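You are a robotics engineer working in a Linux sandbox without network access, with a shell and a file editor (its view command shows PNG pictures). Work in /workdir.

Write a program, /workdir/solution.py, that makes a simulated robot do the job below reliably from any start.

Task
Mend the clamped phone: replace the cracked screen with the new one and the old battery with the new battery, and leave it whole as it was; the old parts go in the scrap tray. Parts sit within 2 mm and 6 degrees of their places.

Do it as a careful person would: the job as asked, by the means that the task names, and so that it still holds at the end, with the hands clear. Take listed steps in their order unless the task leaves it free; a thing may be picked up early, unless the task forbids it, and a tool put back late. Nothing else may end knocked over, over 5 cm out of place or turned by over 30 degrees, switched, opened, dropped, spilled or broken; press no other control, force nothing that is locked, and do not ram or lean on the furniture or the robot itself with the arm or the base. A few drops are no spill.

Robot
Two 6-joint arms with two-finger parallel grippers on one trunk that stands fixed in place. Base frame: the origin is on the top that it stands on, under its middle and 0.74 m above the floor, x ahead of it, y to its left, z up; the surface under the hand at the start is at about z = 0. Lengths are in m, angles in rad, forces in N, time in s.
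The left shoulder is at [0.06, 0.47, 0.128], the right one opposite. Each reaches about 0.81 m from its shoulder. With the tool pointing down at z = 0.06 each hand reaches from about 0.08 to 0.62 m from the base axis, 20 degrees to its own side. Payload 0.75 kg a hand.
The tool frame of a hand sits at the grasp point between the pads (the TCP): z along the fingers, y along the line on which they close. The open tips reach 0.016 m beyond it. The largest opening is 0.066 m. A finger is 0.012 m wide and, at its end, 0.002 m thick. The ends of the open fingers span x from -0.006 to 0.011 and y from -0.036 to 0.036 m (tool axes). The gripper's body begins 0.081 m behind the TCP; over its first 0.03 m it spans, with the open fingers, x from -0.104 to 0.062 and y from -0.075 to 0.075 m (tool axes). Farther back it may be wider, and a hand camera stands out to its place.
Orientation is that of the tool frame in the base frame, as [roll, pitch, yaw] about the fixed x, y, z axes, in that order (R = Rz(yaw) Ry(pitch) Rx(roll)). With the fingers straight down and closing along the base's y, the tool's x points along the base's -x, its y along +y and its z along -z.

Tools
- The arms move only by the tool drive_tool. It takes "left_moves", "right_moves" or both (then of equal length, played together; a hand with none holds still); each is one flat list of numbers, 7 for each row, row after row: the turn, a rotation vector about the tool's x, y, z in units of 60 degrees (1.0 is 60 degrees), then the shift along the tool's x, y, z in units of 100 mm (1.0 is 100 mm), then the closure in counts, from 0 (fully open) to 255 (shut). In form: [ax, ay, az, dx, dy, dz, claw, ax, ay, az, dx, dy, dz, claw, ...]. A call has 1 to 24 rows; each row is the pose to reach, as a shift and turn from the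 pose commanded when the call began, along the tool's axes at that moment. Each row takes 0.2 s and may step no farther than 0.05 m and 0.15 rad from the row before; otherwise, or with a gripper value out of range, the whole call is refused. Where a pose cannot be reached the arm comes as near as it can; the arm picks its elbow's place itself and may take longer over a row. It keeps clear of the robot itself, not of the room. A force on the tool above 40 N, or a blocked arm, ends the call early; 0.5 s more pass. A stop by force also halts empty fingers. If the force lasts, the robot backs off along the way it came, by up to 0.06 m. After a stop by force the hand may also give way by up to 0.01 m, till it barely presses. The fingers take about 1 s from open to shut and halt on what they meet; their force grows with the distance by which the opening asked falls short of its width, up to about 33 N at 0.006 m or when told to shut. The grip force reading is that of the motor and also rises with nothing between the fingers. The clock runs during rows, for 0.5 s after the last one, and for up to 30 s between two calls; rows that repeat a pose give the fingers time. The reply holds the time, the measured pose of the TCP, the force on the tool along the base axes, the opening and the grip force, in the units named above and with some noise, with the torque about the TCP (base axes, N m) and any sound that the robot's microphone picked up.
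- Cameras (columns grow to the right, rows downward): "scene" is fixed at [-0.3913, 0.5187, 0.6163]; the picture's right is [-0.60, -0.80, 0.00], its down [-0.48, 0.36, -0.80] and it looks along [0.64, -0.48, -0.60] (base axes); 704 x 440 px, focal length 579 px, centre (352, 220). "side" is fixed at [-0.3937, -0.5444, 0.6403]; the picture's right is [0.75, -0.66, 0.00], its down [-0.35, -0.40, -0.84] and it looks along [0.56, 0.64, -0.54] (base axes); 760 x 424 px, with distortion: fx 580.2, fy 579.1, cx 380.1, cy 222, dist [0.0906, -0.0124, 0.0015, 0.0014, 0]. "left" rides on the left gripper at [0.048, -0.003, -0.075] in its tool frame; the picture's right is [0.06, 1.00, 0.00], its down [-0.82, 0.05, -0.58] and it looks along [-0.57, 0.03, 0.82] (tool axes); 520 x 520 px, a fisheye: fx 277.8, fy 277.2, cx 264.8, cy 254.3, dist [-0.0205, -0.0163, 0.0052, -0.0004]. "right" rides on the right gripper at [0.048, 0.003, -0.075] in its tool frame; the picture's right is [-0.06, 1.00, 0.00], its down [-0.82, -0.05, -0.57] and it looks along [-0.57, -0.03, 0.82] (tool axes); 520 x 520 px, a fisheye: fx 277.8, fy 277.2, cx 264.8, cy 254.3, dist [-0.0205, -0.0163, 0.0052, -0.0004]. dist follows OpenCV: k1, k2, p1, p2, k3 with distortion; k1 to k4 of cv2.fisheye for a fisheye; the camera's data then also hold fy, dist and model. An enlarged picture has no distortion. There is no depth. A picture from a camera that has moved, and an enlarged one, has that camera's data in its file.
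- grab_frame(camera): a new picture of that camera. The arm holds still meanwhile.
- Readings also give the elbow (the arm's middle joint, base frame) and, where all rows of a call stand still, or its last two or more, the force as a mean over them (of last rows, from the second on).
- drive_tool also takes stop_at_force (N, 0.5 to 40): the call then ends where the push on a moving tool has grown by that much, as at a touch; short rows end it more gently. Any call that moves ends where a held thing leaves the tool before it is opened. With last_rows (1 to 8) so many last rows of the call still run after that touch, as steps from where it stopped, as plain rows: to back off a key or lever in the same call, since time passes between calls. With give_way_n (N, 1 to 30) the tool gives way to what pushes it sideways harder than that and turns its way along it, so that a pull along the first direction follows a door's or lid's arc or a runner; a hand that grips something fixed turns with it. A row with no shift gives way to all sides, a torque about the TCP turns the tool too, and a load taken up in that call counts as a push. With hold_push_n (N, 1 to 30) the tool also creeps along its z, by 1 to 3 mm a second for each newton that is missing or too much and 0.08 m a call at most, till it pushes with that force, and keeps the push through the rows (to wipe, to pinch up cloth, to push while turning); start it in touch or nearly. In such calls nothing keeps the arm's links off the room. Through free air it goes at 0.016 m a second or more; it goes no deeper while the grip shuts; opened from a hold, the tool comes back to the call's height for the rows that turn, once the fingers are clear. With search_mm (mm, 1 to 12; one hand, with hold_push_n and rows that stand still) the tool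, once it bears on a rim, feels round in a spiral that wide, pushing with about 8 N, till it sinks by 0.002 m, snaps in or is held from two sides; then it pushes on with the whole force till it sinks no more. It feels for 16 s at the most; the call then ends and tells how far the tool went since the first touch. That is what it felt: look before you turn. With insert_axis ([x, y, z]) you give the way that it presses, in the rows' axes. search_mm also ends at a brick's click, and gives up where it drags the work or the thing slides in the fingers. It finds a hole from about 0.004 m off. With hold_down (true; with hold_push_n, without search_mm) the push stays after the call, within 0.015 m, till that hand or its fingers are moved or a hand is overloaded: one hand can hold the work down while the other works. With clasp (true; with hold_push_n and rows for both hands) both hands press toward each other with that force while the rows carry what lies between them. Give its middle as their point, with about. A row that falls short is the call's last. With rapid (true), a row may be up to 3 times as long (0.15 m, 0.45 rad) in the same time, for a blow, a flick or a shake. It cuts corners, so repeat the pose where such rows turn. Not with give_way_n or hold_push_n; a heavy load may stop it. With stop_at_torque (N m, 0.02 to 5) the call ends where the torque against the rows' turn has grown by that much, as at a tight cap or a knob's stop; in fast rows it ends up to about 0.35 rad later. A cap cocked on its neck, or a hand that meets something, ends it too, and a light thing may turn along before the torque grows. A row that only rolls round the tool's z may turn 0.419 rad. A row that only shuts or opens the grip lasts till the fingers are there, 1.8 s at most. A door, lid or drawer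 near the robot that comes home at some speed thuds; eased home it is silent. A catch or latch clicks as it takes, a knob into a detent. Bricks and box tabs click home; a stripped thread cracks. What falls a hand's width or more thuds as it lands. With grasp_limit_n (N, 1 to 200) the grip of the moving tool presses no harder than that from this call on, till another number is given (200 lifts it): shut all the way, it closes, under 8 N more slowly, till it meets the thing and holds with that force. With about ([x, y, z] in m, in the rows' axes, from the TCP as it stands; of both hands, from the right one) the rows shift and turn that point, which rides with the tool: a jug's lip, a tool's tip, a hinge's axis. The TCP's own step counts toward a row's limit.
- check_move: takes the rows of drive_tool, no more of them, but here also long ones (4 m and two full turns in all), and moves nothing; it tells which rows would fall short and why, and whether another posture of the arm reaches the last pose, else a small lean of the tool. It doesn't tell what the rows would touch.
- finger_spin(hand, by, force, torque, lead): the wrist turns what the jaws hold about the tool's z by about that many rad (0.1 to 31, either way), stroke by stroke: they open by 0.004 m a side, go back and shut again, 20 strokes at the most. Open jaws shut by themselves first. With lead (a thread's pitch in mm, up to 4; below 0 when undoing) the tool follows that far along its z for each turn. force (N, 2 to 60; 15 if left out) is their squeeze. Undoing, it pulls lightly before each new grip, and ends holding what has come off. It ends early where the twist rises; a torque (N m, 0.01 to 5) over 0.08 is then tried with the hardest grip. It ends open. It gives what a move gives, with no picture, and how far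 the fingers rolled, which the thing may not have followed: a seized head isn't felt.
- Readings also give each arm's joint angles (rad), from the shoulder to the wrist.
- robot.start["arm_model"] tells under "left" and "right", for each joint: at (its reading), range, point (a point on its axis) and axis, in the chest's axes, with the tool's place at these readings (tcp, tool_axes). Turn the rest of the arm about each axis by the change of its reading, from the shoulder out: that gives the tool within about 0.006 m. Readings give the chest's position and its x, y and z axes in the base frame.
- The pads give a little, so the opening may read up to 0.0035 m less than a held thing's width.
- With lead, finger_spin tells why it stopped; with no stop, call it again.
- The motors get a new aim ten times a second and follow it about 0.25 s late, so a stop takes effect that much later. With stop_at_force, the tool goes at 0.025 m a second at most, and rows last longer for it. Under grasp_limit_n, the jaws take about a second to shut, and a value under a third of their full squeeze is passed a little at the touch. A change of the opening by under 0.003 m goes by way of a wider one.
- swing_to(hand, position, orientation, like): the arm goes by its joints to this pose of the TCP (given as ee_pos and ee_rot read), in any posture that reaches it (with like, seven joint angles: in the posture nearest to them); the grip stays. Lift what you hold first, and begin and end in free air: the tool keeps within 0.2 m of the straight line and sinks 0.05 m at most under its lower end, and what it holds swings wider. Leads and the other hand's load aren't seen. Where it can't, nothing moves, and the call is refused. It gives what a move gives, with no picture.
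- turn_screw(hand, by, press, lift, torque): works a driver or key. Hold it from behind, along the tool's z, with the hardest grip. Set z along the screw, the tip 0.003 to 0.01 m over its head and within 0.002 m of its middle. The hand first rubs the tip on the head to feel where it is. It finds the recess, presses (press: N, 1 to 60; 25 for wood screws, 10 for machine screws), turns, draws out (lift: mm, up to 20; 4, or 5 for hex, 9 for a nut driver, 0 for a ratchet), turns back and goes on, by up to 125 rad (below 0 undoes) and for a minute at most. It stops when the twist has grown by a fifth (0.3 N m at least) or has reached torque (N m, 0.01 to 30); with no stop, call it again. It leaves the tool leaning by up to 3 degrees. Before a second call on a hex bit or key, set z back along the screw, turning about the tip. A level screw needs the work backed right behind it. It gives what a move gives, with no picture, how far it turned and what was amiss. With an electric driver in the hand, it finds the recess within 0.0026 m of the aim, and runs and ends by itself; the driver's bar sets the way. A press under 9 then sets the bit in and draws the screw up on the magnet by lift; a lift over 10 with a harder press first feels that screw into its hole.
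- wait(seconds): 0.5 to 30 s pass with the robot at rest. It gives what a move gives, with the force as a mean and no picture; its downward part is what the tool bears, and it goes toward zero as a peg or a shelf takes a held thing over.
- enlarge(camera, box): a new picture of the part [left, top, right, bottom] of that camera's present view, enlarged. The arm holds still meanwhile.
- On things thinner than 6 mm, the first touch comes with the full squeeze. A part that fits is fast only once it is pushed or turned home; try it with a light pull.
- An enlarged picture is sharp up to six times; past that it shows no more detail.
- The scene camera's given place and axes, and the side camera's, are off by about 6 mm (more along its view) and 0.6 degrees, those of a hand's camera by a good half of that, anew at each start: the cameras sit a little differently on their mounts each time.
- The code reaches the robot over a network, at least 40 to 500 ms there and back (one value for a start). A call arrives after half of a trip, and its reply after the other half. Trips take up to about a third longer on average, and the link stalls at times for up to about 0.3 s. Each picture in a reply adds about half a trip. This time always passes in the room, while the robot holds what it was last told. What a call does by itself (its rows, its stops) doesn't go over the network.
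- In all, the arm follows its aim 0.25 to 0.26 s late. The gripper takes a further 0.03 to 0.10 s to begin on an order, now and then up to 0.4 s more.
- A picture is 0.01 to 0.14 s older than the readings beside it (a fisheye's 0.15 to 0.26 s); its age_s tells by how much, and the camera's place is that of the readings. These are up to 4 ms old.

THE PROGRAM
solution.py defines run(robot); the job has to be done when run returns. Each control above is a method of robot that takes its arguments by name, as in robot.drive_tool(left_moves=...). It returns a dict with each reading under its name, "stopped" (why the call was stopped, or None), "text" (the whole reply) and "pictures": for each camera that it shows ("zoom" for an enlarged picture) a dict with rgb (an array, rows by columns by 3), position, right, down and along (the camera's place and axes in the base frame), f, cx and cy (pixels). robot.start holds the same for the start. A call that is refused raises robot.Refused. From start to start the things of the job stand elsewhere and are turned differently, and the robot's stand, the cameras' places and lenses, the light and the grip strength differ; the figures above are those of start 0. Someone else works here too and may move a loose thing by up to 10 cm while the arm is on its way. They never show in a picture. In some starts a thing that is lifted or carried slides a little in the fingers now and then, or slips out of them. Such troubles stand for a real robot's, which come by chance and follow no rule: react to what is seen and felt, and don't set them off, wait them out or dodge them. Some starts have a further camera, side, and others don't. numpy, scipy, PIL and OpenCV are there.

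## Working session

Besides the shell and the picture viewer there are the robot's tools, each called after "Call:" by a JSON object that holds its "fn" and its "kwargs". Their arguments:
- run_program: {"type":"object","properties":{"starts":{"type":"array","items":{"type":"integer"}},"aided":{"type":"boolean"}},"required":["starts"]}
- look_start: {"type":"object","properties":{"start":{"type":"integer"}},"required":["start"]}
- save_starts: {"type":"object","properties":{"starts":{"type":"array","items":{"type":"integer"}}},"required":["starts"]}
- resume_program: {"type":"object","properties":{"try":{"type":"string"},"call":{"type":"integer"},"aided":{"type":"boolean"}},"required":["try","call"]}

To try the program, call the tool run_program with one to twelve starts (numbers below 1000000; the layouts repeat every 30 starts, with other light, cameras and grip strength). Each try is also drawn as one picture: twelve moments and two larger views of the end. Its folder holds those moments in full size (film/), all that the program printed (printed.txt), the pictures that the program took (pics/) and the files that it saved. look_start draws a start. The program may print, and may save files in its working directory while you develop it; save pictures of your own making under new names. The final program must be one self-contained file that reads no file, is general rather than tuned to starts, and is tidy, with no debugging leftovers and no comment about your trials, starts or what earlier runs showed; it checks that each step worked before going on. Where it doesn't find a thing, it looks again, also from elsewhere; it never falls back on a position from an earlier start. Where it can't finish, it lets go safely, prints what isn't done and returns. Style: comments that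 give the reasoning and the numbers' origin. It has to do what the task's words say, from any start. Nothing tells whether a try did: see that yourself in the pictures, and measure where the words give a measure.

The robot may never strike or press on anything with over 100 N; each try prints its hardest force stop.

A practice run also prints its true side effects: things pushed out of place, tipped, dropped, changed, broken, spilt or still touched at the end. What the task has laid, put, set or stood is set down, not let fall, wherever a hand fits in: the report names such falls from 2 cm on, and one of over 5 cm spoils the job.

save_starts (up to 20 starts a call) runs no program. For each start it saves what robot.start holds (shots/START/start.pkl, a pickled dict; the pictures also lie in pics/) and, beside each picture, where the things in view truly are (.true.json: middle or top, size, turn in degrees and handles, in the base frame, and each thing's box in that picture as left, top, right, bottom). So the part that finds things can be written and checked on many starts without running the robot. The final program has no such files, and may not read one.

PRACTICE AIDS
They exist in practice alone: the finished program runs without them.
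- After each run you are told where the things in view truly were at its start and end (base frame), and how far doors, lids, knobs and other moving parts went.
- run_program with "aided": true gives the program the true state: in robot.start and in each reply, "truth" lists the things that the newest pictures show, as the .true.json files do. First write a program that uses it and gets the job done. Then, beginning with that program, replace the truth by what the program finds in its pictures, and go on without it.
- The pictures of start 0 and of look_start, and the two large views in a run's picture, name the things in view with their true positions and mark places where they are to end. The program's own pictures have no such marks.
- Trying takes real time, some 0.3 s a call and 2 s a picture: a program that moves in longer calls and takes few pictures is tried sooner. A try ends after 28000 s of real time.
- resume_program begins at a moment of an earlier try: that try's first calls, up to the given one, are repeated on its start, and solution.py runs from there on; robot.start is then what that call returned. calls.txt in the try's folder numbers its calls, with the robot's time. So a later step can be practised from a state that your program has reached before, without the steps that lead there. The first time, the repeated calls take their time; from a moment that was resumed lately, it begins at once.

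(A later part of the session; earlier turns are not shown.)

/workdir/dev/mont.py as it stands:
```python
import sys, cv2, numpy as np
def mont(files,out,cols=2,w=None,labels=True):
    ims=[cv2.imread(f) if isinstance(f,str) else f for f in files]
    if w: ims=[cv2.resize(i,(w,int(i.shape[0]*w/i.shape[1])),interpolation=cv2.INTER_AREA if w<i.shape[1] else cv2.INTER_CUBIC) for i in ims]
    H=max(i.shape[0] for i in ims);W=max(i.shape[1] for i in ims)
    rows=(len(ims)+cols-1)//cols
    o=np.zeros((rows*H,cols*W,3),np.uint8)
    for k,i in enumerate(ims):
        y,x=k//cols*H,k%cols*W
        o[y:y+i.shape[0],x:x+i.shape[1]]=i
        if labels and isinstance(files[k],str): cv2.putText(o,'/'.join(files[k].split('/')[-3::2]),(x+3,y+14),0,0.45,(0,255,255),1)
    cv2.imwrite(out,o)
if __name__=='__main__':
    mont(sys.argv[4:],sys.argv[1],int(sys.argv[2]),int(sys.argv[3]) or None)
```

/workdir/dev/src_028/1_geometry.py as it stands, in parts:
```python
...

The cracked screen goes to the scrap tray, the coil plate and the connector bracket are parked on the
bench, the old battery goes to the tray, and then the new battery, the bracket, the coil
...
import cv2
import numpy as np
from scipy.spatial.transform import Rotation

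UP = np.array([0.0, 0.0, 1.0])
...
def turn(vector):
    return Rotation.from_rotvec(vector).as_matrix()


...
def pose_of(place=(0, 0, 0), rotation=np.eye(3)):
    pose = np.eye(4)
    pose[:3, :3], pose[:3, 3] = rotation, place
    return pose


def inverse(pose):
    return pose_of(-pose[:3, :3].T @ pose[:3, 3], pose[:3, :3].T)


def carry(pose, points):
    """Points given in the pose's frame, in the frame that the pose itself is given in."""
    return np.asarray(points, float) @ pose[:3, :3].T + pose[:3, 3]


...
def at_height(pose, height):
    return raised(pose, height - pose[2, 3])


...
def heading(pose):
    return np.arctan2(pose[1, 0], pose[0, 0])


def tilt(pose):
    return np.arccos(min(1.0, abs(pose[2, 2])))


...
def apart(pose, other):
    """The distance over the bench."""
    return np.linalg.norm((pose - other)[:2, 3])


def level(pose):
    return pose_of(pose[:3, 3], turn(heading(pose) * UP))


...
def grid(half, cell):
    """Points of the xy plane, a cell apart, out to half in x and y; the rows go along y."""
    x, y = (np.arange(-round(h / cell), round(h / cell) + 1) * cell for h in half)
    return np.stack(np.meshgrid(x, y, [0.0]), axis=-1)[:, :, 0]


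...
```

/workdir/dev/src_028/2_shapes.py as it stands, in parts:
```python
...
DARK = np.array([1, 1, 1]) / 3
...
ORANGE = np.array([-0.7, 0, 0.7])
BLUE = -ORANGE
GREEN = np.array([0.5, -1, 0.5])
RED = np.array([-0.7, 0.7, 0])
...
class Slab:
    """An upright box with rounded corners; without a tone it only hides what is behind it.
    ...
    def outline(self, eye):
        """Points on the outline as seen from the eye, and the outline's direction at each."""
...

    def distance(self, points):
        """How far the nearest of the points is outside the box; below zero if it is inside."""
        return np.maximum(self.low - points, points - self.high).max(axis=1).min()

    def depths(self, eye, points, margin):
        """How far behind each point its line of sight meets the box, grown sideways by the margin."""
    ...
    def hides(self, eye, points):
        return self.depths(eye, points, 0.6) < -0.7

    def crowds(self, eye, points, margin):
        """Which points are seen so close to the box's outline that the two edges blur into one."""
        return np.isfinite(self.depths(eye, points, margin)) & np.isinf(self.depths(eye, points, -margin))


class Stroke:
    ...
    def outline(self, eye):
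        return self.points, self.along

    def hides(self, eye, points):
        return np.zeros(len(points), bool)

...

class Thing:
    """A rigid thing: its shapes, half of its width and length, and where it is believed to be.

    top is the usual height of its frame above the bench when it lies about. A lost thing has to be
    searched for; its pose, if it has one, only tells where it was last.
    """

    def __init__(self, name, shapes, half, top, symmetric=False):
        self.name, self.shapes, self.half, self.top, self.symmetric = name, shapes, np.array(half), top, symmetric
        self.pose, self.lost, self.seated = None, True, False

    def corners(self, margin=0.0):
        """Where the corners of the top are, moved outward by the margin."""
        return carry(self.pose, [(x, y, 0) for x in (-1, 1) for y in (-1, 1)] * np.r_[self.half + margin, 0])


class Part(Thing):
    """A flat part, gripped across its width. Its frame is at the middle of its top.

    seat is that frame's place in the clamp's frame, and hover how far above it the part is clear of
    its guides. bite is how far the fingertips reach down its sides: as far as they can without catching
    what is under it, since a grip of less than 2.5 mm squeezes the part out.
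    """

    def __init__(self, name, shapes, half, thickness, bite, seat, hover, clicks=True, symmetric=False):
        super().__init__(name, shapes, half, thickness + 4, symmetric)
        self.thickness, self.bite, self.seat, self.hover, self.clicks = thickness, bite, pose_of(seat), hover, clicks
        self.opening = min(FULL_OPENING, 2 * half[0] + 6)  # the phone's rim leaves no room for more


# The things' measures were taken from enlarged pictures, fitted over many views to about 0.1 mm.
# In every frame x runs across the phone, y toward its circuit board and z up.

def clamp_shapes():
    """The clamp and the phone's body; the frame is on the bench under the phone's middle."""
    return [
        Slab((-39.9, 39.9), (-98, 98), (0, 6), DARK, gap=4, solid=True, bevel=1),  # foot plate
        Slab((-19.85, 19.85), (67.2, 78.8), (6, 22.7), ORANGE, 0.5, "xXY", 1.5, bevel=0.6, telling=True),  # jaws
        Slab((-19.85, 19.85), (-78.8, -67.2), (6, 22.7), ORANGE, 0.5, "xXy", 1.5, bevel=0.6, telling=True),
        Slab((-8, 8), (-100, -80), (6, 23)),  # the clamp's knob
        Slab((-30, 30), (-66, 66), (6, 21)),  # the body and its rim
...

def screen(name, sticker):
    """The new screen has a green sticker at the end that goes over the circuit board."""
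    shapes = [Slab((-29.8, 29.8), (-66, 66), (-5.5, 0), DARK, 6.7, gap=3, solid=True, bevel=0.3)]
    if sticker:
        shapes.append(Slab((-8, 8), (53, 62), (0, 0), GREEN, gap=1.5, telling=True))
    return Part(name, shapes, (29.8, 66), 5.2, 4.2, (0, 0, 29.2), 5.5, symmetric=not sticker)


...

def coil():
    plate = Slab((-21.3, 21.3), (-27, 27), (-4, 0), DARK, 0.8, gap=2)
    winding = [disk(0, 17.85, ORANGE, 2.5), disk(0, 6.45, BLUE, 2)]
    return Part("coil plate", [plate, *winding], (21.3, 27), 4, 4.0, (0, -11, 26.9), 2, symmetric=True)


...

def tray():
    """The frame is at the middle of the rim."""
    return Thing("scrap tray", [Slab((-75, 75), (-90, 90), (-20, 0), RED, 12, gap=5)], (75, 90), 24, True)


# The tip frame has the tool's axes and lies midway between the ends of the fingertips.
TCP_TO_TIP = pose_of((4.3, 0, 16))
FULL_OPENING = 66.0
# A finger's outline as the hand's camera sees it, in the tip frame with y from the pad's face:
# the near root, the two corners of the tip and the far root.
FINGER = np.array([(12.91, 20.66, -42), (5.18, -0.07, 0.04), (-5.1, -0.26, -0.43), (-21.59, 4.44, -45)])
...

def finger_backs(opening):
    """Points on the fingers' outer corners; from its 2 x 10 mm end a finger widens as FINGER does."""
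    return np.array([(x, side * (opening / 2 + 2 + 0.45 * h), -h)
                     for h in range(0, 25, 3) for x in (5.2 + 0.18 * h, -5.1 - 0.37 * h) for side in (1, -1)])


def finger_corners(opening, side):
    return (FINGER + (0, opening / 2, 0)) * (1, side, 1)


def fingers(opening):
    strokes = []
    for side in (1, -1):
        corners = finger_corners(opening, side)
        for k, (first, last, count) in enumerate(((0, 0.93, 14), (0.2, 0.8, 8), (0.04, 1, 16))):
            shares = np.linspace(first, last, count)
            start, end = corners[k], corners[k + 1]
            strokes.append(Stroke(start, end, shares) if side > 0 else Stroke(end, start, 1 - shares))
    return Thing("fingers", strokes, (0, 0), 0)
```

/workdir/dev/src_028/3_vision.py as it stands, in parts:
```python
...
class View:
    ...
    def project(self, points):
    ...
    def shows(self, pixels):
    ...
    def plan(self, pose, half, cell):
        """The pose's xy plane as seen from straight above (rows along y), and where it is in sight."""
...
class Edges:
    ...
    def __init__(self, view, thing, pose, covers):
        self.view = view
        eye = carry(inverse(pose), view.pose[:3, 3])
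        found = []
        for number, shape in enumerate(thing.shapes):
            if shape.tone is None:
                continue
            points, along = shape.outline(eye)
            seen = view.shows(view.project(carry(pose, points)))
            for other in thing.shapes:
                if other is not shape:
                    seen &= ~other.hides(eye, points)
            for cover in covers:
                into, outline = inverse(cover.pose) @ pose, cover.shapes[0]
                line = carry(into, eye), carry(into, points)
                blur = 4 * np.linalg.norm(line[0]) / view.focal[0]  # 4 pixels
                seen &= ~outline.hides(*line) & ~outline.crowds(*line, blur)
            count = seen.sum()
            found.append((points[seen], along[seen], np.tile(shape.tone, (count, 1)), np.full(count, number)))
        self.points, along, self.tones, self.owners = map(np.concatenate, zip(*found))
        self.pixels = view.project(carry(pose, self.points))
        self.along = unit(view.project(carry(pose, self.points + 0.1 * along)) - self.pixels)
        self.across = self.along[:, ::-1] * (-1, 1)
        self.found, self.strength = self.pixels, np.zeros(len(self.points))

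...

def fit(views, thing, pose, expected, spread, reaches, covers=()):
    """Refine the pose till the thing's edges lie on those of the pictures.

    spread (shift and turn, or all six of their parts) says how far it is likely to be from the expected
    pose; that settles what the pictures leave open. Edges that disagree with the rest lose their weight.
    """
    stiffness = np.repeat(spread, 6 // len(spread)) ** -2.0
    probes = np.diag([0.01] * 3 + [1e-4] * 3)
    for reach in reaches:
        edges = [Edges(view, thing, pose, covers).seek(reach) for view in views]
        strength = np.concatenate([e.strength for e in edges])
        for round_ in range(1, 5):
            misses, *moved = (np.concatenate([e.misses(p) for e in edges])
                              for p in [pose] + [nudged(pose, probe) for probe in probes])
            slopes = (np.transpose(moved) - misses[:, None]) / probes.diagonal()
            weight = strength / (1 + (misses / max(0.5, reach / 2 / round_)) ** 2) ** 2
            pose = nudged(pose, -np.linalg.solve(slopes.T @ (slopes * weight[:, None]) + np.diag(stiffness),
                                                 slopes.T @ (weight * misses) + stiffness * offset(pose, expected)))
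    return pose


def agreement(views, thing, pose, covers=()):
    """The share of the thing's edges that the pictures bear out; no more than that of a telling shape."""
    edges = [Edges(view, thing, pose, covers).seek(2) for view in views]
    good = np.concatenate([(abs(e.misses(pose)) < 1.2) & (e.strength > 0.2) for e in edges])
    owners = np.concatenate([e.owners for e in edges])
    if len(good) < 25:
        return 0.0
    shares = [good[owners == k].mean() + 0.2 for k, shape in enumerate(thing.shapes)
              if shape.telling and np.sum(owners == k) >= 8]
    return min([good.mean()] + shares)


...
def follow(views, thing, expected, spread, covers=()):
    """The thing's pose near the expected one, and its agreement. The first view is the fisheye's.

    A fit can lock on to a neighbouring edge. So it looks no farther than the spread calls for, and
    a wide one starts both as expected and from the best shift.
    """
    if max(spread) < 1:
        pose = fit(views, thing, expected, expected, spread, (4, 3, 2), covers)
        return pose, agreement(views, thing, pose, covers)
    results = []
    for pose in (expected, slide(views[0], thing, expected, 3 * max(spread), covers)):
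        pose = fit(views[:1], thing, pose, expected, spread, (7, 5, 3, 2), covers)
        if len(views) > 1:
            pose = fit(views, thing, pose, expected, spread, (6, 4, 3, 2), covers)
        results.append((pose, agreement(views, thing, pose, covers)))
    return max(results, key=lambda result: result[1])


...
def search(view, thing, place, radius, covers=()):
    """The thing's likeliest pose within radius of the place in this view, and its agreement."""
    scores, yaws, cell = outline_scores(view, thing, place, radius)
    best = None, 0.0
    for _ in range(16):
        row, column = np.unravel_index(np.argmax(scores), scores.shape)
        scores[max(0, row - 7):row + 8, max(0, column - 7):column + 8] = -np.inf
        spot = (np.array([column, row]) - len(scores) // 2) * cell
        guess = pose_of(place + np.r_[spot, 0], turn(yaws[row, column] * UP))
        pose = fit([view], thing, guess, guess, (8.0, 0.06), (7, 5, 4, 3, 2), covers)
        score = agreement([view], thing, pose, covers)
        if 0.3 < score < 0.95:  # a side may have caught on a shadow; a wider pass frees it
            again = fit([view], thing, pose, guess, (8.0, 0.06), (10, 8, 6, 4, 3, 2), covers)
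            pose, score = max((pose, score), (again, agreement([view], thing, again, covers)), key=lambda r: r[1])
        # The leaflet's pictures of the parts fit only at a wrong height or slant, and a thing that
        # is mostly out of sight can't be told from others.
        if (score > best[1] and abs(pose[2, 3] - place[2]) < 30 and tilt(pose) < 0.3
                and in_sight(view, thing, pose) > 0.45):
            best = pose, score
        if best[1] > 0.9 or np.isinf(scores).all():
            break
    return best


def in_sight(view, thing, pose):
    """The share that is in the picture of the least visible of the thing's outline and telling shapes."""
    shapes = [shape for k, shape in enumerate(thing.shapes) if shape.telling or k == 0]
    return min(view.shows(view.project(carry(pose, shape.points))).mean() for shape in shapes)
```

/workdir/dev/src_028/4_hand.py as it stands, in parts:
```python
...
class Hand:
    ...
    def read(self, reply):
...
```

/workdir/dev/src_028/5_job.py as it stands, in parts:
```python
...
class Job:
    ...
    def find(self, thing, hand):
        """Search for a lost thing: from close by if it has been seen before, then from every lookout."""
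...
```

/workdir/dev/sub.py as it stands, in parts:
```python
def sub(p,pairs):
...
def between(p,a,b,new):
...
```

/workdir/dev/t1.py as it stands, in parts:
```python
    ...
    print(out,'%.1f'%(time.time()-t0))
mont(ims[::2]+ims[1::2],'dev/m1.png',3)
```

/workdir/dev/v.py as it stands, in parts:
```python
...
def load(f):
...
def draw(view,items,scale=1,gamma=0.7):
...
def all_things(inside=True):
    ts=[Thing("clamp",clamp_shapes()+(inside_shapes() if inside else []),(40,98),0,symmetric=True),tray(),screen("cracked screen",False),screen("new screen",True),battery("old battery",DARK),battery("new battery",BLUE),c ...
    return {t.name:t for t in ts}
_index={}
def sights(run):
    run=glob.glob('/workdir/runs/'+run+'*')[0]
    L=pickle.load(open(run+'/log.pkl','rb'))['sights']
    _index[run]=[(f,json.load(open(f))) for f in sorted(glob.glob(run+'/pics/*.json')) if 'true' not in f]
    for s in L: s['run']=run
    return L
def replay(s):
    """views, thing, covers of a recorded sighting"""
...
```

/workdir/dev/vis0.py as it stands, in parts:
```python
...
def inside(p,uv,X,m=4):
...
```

```bash
cd /workdir; cat > /tmp/ed1.py <<'E'
exec(open('/workdir/dev/sub.py').read())
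sub('src/1_geometry.py',[("import numpy as np\nfrom scipy.spatial","import numpy as np\nfrom scipy.optimize import linprog\nfrom scipy.spatial"),
("def level(pose):\n    return pose_of(pose[:3, 3], turn(heading(pose) * UP))\n","def level(pose):\n    return pose_of(pose[:3, 3], turn(heading(pose) * UP))\n"),
])
sub('src/2_shapes.py',[
('''    def distance(self, points):
        """How far the nearest of the points is outside the box; below zero if it is inside."""
        return np.maximum(self.low - points, points - self.high).max(axis=1).min()

''','''    def spans(self, points):
        """Which points are right above or below the box, or in it."""
        return np.all((self.low[:2] < points[:, :2]) & (points[:, :2] < self.high[:2]), axis=1)

'''),
])
between('src/2_shapes.py','class Thing:','# The things\' measures','''class Thing:
    """A rigid thing: its shapes, half of its width and length, and where it is believed to be.

    top is the usual height of its frame above the bench when it lies about, and solids are the slabs
    that it is made of. A lost thing has to be searched for; its pose only tells where it was last.
    """

    def __init__(self, name, shapes, half=(0, 0), top=0.0, symmetric=False, solids=None):
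        self.name, self.shapes, self.half, self.top, self.symmetric = name, shapes, np.array(half), top, symmetric
        self.solids = solids or shapes
        self.pose, self.lost, self.fixed = None, True, False

    def corners(self, margin=0.0):
        """Where the corners of the top are, moved outward by the margin."""
        return carry(self.pose, [(x, y, 0) for x in (-1, 1) for y in (-1, 1)] * np.r_[self.half + margin, 0])

    def starts(self, view, guess, others):
        """The poses to fit from, for an outline that was found as if it lay level."""
        return [guess]

    def may_be_at(self, view, pose, others):
        """Whether a pose that fits the edges makes sense otherwise too."""
        return True


class Part(Thing):
    """A flat part, gripped across its width. Its frame is at the middle of its top.

    seat is that frame's place in the clamp's frame, and hover how far above it the part is clear of
    its guides. bite is how far the fingertips reach down its sides: as far as they can without catching
    what is under it, since a grip of less than 2.5 mm squeezes the part out.
    An old part has the outline of its new twin. They differ by a badge, a patch of colour on the new
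    one: its tone, half of its width and length, and the places along y where it may be.
    """

    def __init__(self, name, shapes, half, thickness, bite, seat, hover, clicks=True, symmetric=False,
                 badge=None, new=False):
        super().__init__(name, shapes, half, thickness + 4, symmetric, shapes[:1])
        self.thickness, self.bite, self.seat, self.hover, self.clicks = thickness, bite, pose_of(seat), hover, clicks
        self.badge, self.new = badge, new
        self.opening = min(FULL_OPENING, 2 * half[0] + 6)  # the phone's rim leaves no room for more
        self.underside = grid(self.half - 2, 1.5).reshape(-1, 3) - thickness * UP

    def resting(self, pose, others):
        """The pose that the part settles to from this place and heading: the lowest over what is under it."""
        flat = at_height(level(pose), 0)
        plane = np.c_[np.ones(len(self.underside)), self.underside[:, :2]]
        heights = ground(others, carry(flat, self.underside))
        middle, by_x, by_y = linprog([1, 0, 0], -plane, -heights, bounds=(None, None)).x
        return flat @ pose_of(middle * UP, turn(np.arctan([by_y, -by_x, 0]))) @ pose_of(self.thickness * UP)

    def starts(self, view, guess, others):
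        eye, pose = view.pose[:3, 3], guess
        for _ in range(2):  # at another height the same outline is elsewhere on the line of sight
            pose = self.resting(pose, others)
            pose[:3, 3] = eye + (guess[:3, 3] - eye) * (pose[2, 3] - eye[2]) / (guess[2, 3] - eye[2])
        return [guess, pose] if tilt(pose) > 0.05 else [guess]

    def may_be_at(self, view, pose, others):
        points = carry(pose, self.underside)
        heights = ground(others, points)
        if np.mean((heights > 0) & (heights > points[:, 2] + 7)) > 0.03:  # it would be inside something
            return False
        if self.badge is None:
            return True
        tone, half, places = self.badge
        tint = max(np.median(view.plan(pose @ pose_of((0, y, 0)), half, 1)[0] @ -tone) for y in places)
        return (tint > 0.07) == self.new  # it is 0.13 or more on the new parts and 0.01 at most on the old


def ground(things, points):
    """How high the things stand at each point's place; the bench is at 0."""
    heights = np.zeros(len(points))
    for thing in things:
        local = carry(inverse(thing.pose), points)
        for solid in thing.solids:
            heights = np.maximum(heights, solid.spans(local) * (points[:, 2] - local[:, 2] + solid.high[2]))
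    return heights


''')
between('src/2_shapes.py','def screen(name','def coil():','''def screen(name, new):
    """The new screen has a green sticker at the end that goes over the circuit board."""
    shapes = [Slab((-29.8, 29.8), (-66, 66), (-5.5, 0), DARK, 6.7, gap=3, solid=True, bevel=0.3)]
    if new:
        shapes.append(Slab((-8, 8), (53, 62), (0, 0), GREEN, gap=1.5, telling=True))
    return Part(name, shapes, (29.8, 66), 5.2, 4.2, (0, 0, 29.2), 5.5, symmetric=not new,
                badge=(GREEN, (6, 3), (-57.5, 57.5)), new=new)


def battery(name, new):
    """The new battery is blue and the old one black; the tab goes toward the circuit board."""
    cell = Slab((-17, 17), (-36, 36), (-4, 0), BLUE if new else DARK, 2.3, gap=2, bevel=0.2)
    tab = Slab((-4.45, 4.45), (36, 48.9), (-0.8, -0.3), ORANGE, sides="xXY", gap=1.2, telling=True)
    return Part(name, [cell, tab], (17, 36), 4, 4.0, (0, -11, 25.0), 3.3, clicks=False,
                badge=(BLUE, (14, 32), (0,)), new=new)


''')
between('src/2_shapes.py','def tray():','# The tip frame has','''def tray():
    """The frame is at the middle of the rim, which is 20 mm above the floor."""
    walls = [Slab(x, y, (-24, 0)) for x, y in (((-75, -70), (-90, 90)), ((70, 75), (-90, 90)),
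                                               ((-75, 75), (-90, -85)), ((-75, 75), (85, 90)))]
    return Thing("scrap tray", [Slab((-75, 75), (-90, 90), (-20, 0), RED, 12, gap=5)], (75, 90), 24, True,
                 [Slab((-70, 70), (-85, 85), (-24, -20)), *walls])


''')
between('src/2_shapes.py','def finger_backs','def finger_corners','''def finger_points(opening):
    """Points all round the open fingers, with 1 mm to spare; from its 2 x 10 mm end a finger widens as FINGER does."""
    return np.array([(x, side * (opening / 2 + y), -h) for h in np.arange(0, 27, 1.5) for side in (1, -1)
                     for x in (6.2 + 0.18 * h, 0, -6.1 - 0.37 * h) for y in (-1, 1, 3 + 0.45 * h)])


''')
sub('src/2_shapes.py',[('Thing("fingers", strokes, (0, 0), 0)','Thing("fingers", strokes)')])

between('src/3_vision.py','''        found = []
        for number, shape''','''        self.pixels = view.project''','''        found = []
        for number, shape in enumerate(thing.shapes):
            if shape.tone is not None:
                points, along = shape.outline(eye)
                seen = view.shows(view.project(carry(pose, points)))
                for other in thing.shapes:
                    if other is not shape:
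                        seen &= ~other.hides(eye, points)
                found.append((points, along, np.tile(shape.tone, (len(seen), 1)), np.full(len(seen), number), seen))
        points, *found, seen = map(np.concatenate, zip(*found))
        for cover in covers:
            if apart(cover.pose, pose) < np.linalg.norm(cover.half) + np.linalg.norm(thing.half) + 30:
                into = inverse(cover.pose) @ pose
                line = carry(into, eye), carry(into, points)
                seen &= ~cover.solids[0].crowds(*line, 4 * np.linalg.norm(line[0]) / view.focal[0])  # 4 pixels
                for solid in cover.solids:
                    seen &= ~solid.hides(*line)
        self.points, along, self.tones, self.owners = (values[seen] for values in (points, *found))
''')
sub('src/3_vision.py',[
('''    """The share of the thing's edges that the pictures bear out; no more than that of a telling shape."""''',
'''    """The share of the thing's edges that the pictures bear out.

    For a thing that may have moved, and so be mistaken, it is little more than that of a telling shape.
    """'''),
("if shape.telling and np.sum(owners == k) >= 8]","if shape.telling and not thing.fixed and np.sum(owners == k) >= 8]"),
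])
between('src/3_vision.py','''        guess = pose_of(place + np.r_[spot, 0]''','def in_sight','''        for start in thing.starts(view, pose_of(place + np.r_[spot, 0], turn(yaws[row, column] * UP)), covers):
            pose = fit([view], thing, start, start, (8.0, 0.06), (7, 5, 4, 3, 2), covers)
            score = agreement([view], thing, pose, covers)
            if 0.3 < score < 0.95:  # a side may have caught on a shadow; a wider pass frees it
                again = fit([view], thing, pose, start, (8.0, 0.06), (10, 8, 6, 4, 3, 2), covers)
                pose, score = max((pose, score), (again, agreement([view], thing, again, covers)), key=score_of)
            # The leaflet's pictures of the parts fit only at a wrong height or slant, and a thing that
            # is mostly out of sight can't be told from others.
            if (score > best[1] and abs(pose[2, 3] - place[2]) < 30 and tilt(pose) < tilt(start) + 0.3
                    and in_sight(view, thing, pose) > 0.45 and thing.may_be_at(view, pose, covers)):
                best = pose, score
        if best[1] > 0.9 or np.isinf(scores).all():
            break
    return best


def score_of(find):
    return find[1]


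''')
sub('src/3_vision.py',[("max(results, key=lambda result: result[1])","max(results, key=score_of)")])
E
python3 /tmp/ed1.py; sed -i 's/screen("cracked screen",False),screen("new screen",True),battery("old battery",DARK),battery("new battery",BLUE)/screen("cracked screen",False),screen("new screen",True),battery("old battery",False),battery("new battery",True)/' dev/v.py
cat > dev/s1.py <<'E'
exec(open('/workdir/dev/v.py').read())
# replay the searches of runs 028-030 for parts with the new search
import itertools
for run in sorted(glob.glob('/workdir/runs/02[89]*')+glob.glob('/workdir/runs/030*')):
    name=run.split('/')[-1]
    if len(sys.argv)>1 and not any(name.endswith('start'+a) for a in sys.argv[1:]): continue
    S=[s for s in pickle.load(open(run+'/log.pkl','rb'))['sights']]
    _index[run]=[(f,json.load(open(f))) for f in sorted(glob.glob(run+'/pics/*.json')) if 'true' not in f]
    clamp=None; known={}; n=0
    for s in S:
        s['run']=run
        if s['kind']=='follow':
            known=dict(s['covers']); known[s['name']]=s['expected'] if s['name']=='clamp' else s['pose']
        if s['kind']=='search' and s['name'] not in('clamp','scrap tray') and s['args'][1]==130 and n<6:
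            n+=1
            s['covers']=[(k,p) for k,p in known.items() if k!=s['name']]
            views,thing,covers=replay(s); t=time.time()
            pose,score=search(views[0],thing,*s['args'],covers)
            f=lambda p: None if p is None else (p[:3,3].round(1),round(np.degrees(heading(p))),round(np.degrees(tilt(p))))
            print(name,s['call'],s['name'],'z',s['args'][0][2],'old %.2f'%s['score'],f(s['pose']),'new %.2f'%score,f(pose),'true',s['truth'] and (s['truth']['centre'],s['truth']['yaw'],s['truth']['tilt']),'%.1fs'%(time.time()-t))
E
python3 dev/s1.py
```

```text
028_start1 314 new screen z 9.2 old 1.00 (array([436. , 385.4,   7.3]), -176, 0) new 1.00 (array([436. , 385.4,   7.3]), -176, 0) true ([0.436, 0.391, 0.003], 94.0, 0) 0.3s
028_start1 314 new screen z 28.0 old 1.00 (array([435.9, 385.4,   7.5]), -176, 0) new 1.00 (array([435.9, 385.4,   7.5]), -176, 0) true ([0.436, 0.391, 0.003], 94.0, 0) 0.3s
028_start5 46 cracked screen z 9.2 old 0.79 (array([ 299. , -132.7,   24.8]), -1, 8) new 0.82 (array([ 298.9, -132.8,   25.2]), -1, 9) true ([0.298, -0.128, 0.023], -91.0, 9) 1.8s
028_start5 46 cracked screen z 28.0 old 0.75 (array([ 298.9, -132.2,   24.7]), -1, 8) new 0.86 (array([ 299.2, -133.2,   26.6]), -1, 10) true ([0.298, -0.128, 0.023], -91.0, 9) 1.5s
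029_start11 284 coil plate z 8.0 old 1.00 (array([ 92.3, 148.1,   3.5]), 0, 1) new 1.00 (array([ 92.3, 148.1,   3.5]), 0, 1) true ([0.096, 0.144, 0.002], -90.0, 0) 0.7s
029_start11 284 coil plate z 28.0 old 1.00 (array([ 92.3, 148.1,   3.6]), 180, 1) new 1.00 (array([ 92.3, 148.1,   3.6]), 180, 1) true ([0.096, 0.144, 0.002], -90.0, 0) 0.6s
029_start11 318 coil plate z 8.0 old 0.78 (array([132.1,  82.4,   6.3]), 0, 2) new 0.80 (array([131.7,  82.3,   7.5]), 0, 10) true ([0.137, 0.077, 0.006], -89.0, 10) 1.7s
029_start11 318 coil plate z 28.0 old 0.47 (array([132. ,  82.4,   6.7]), 105, 1) new 0.47 (array([132.1,  82.3,   7.1]), 104, 1) true ([0.137, 0.077, 0.006], -89.0, 10) 1.8s
029_start12 331 new screen z 9.2 old 0.98 (array([ 24.8, 201. ,   7.5]), -27, 0) new 0.98 (array([ 24.8, 201. ,   7.5]), -27, 0) true ([0.031, 0.201, 0.003], -116.0, 0) 0.2s
029_start12 331 new screen z 28.0 old 0.98 (array([ 24.8, 200.9,   7.6]), -27, 0) new 0.98 (array([ 24.8, 200.9,   7.6]), -27, 0) true ([0.031, 0.201, 0.003], -116.0, 0) 0.2s
029_start17 214 bracket z 8.0 old 1.00 (array([100.6,  -7.3,   2.9]), 91, 1) new 1.00 (array([100.6,  -7.3,   2.9]), 91, 1) true None 1.5s
029_start17 214 bracket z 28.0 old 0.54 (array([ 227.2, -152.2,   29.3]), 126, 1) new 0.56 (array([ 231.9, -147.2,   27.6]), 126, 0) true None 2.6s
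029_start18 103 coil plate z 8.0 old 0.88 (array([290.5,  46.3,  28.1]), 179, 1) new 0.21 (array([313.1, -14.4,  31.7]), 78, 35) true ([0.293, 0.049, 0.026], -90.0, 0) 1.5s
029_start18 103 coil plate z 28.0 old 0.88 (array([290.5,  46.3,  28.2]), 179, 1) new 0.88 (array([290.5,  46.3,  28.3]), 179, 1) true ([0.293, 0.049, 0.026], -90.0, 0) 1.9s
029_start8 86 coil plate z 8.0 old 1.00 (array([212. ,  17.5,   4.1]), 1, 1) new 1.00 (array([212. ,  17.5,   4.1]), 1, 1) true ([0.213, 0.012, 0.002], -89.0, 0) 0.9s
029_start8 86 coil plate z 28.0 old 1.00 (array([212. ,  17.5,   4.3]), 1, 1) new 1.00 (array([212. ,  17.5,   4.3]), 1, 1) true ([0.213, 0.012, 0.002], -89.0, 0) 0.8s
029_start8 190 new battery z 8.2 old 0.98 (array([302.2, 151.3,  12.6]), 6, 2) new 0.98 (array([302.2, 151.3,  12.5]), 6, 2) true ([0.301, 0.152, 0.013], -83.0, 2) 0.5s
029_start8 190 new battery z 28.0 old 0.98 (array([302.2, 151.1,  13.2]), 6, 2) new 0.98 (array([302.2, 151.1,  13.3]), 6, 2) true ([0.301, 0.152, 0.013], -83.0, 2) 0.4s
030_start19 45 cracked screen z 9.2 old 0.95 (array([ 243.5, -244.2,   14.3]), -2, 10) new 0.95 (array([ 243.5, -244.2,   14.3]), -2, 10) true ([0.25, -0.235, 0.019], -92.0, 11) 0.2s
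030_start19 45 cracked screen z 28.0 old 0.95 (array([ 243.5, -244.2,   14.4]), -2, 10) new 0.95 (array([ 243.5, -244.2,   14.4]), -2, 10) true ([0.25, -0.235, 0.019], -92.0, 11) 0.1s
030_start23 290 coil plate z 8.0 old 1.00 (array([146.4,  67.1,   4.8]), -1, 0) new 1.00 (array([146.4,  67.1,   4.8]), -1, 0) true ([0.146, 0.062, 0.002], -90.0, 0) 0.7s
030_start23 290 coil plate z 28.0 old 1.00 (array([146.4,  67.1,   5. ]), 179, 1) new 1.00 (array([146.4,  67.1,   5. ]), 179, 1) true ([0.146, 0.062, 0.002], -90.0, 0) 0.7s
030_start26 302 new screen z 9.2 old 1.00 (array([110.7, 154.1,   2.9]), -50, 1) new 1.00 (array([110.7, 154.1,   2.9]), -50, 1) true ([0.109, 0.146, 0.003], -140.0, 0) 0.2s
030_start26 302 new screen z 28.0 old 1.00 (array([110.8, 154.1,   5.3]), -50, 3) new 1.00 (array([110.8, 154.1,   5.3]), -50, 3) true ([0.109, 0.146, 0.003], -140.0, 0) 0.2s
030_start27 45 cracked screen z 9.2 old 0.66 (array([201.5, -27.3,  14.7]), 179, 2) new 0.27 (array([234.5, -68.8,  21.1]), 77, 17) true ([0.19, -0.022, 0.024], -85.0, 9) 1.8s
030_start27 45 cracked screen z 28.0 old 0.67 (array([201.4, -26.3,  16.3]), 178, 4) new 0.56 (array([201.5, -26.7,  21.8]), 177, 5) true ([0.19, -0.022, 0.024], -85.0, 9) 1.6s
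030_start27 59 cracked screen z 9.2 old 0.67 (array([201.5, -26.2,  16.5]), 178, 4) new 0.51 (array([201.8, -27.6,  22.8]), 178, 6) true ([0.19, -0.022, 0.024], -85.0, 9) 1.5s
030_start27 59 cracked screen z 28.0 old 0.64 (array([202.4,  -0.9,  12.9]), 179, 3) new 0.56 (array([203.8,  29. ,  23.7]), 1, 3) true ([0.19, -0.022, 0.024], -85.0, 9) 1.7s
030_start27 73 cracked screen z 9.2 old 0.68 (array([201. , -25.5,  17.5]), 178, 4) new 0.53 (array([201.5, -26.9,  22.7]), 178, 6) true ([0.19, -0.022, 0.024], -85.0, 9) 1.7s
030_start27 73 cracked screen z 28.0 old 0.69 (array([201. , -24.8,  18.9]), 178, 6) new 0.60 (array([200.9, -34.5,  23.8]), 177, 18) true ([0.19, -0.022, 0.024], -85.0, 9) 1.5s
```

```bash
cd /workdir; cat > dev/s2.py <<'E'
exec(open('/workdir/dev/v.py').read())
S=sights('030_start27')
s=[s for s in S if s['call']==45 and s['kind']=='search'][0]
c=[s for s in S if s['call']==45 and s['kind']=='follow'][0]
s['covers']=[('clamp',c['expected'])]
views,thing,covers=replay(s); v=views[0]
# correct the view by the clamp
v.pose=c['expected']@inverse(c['pose'])@v.pose
out=[]
for z in (9,17,28):
    pose,score=search(v,thing,np.r_[s['args'][0][:2],z],130,covers); print(z,score,pose[:3,3],np.degrees(heading(pose)),np.degrees(tilt(pose)))
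    out.append(draw(v,[(thing,pose,covers)],2)[:600,200:900])
true=c['expected']@pose_of((190-193,-22-60,26.5),turn(np.radians(5)*UP)@turn([np.radians(9),0,0]))
print(true[:3,3],agreement([v],thing,true,covers))
p=fit([v],thing,true,true,(8,.06),(7,5,4,3,2),covers); print(p[:3,3],np.degrees(heading(p)),np.degrees(tilt(p)),agreement([v],thing,p,covers))
out.append(draw(v,[(thing,p,covers)],2)[:600,200:900])
cv2.imwrite('dev/m1.png',np.vstack([np.hstack(out[:2]),np.hstack(out[2:])]))
E
python3 dev/s2.py
```

```text
9 0.3010752688172043 [232.97 -69.53  13.37] 78.37558401629083 0.3514837813680517
17 0.3333333333333333 [ 170.87 -144.63   11.85] 179.4340991120927 0.7619467857012637
28 0.5466666666666666 [199.94  61.72  25.42] 4.163028545247566 2.591320942595952
[189.32 -18.76  26.5 ] 0.5333333333333333
[188.89 -19.49  27.1 ] 4.345502638832903 8.832384622114455 0.6213592233009708
```

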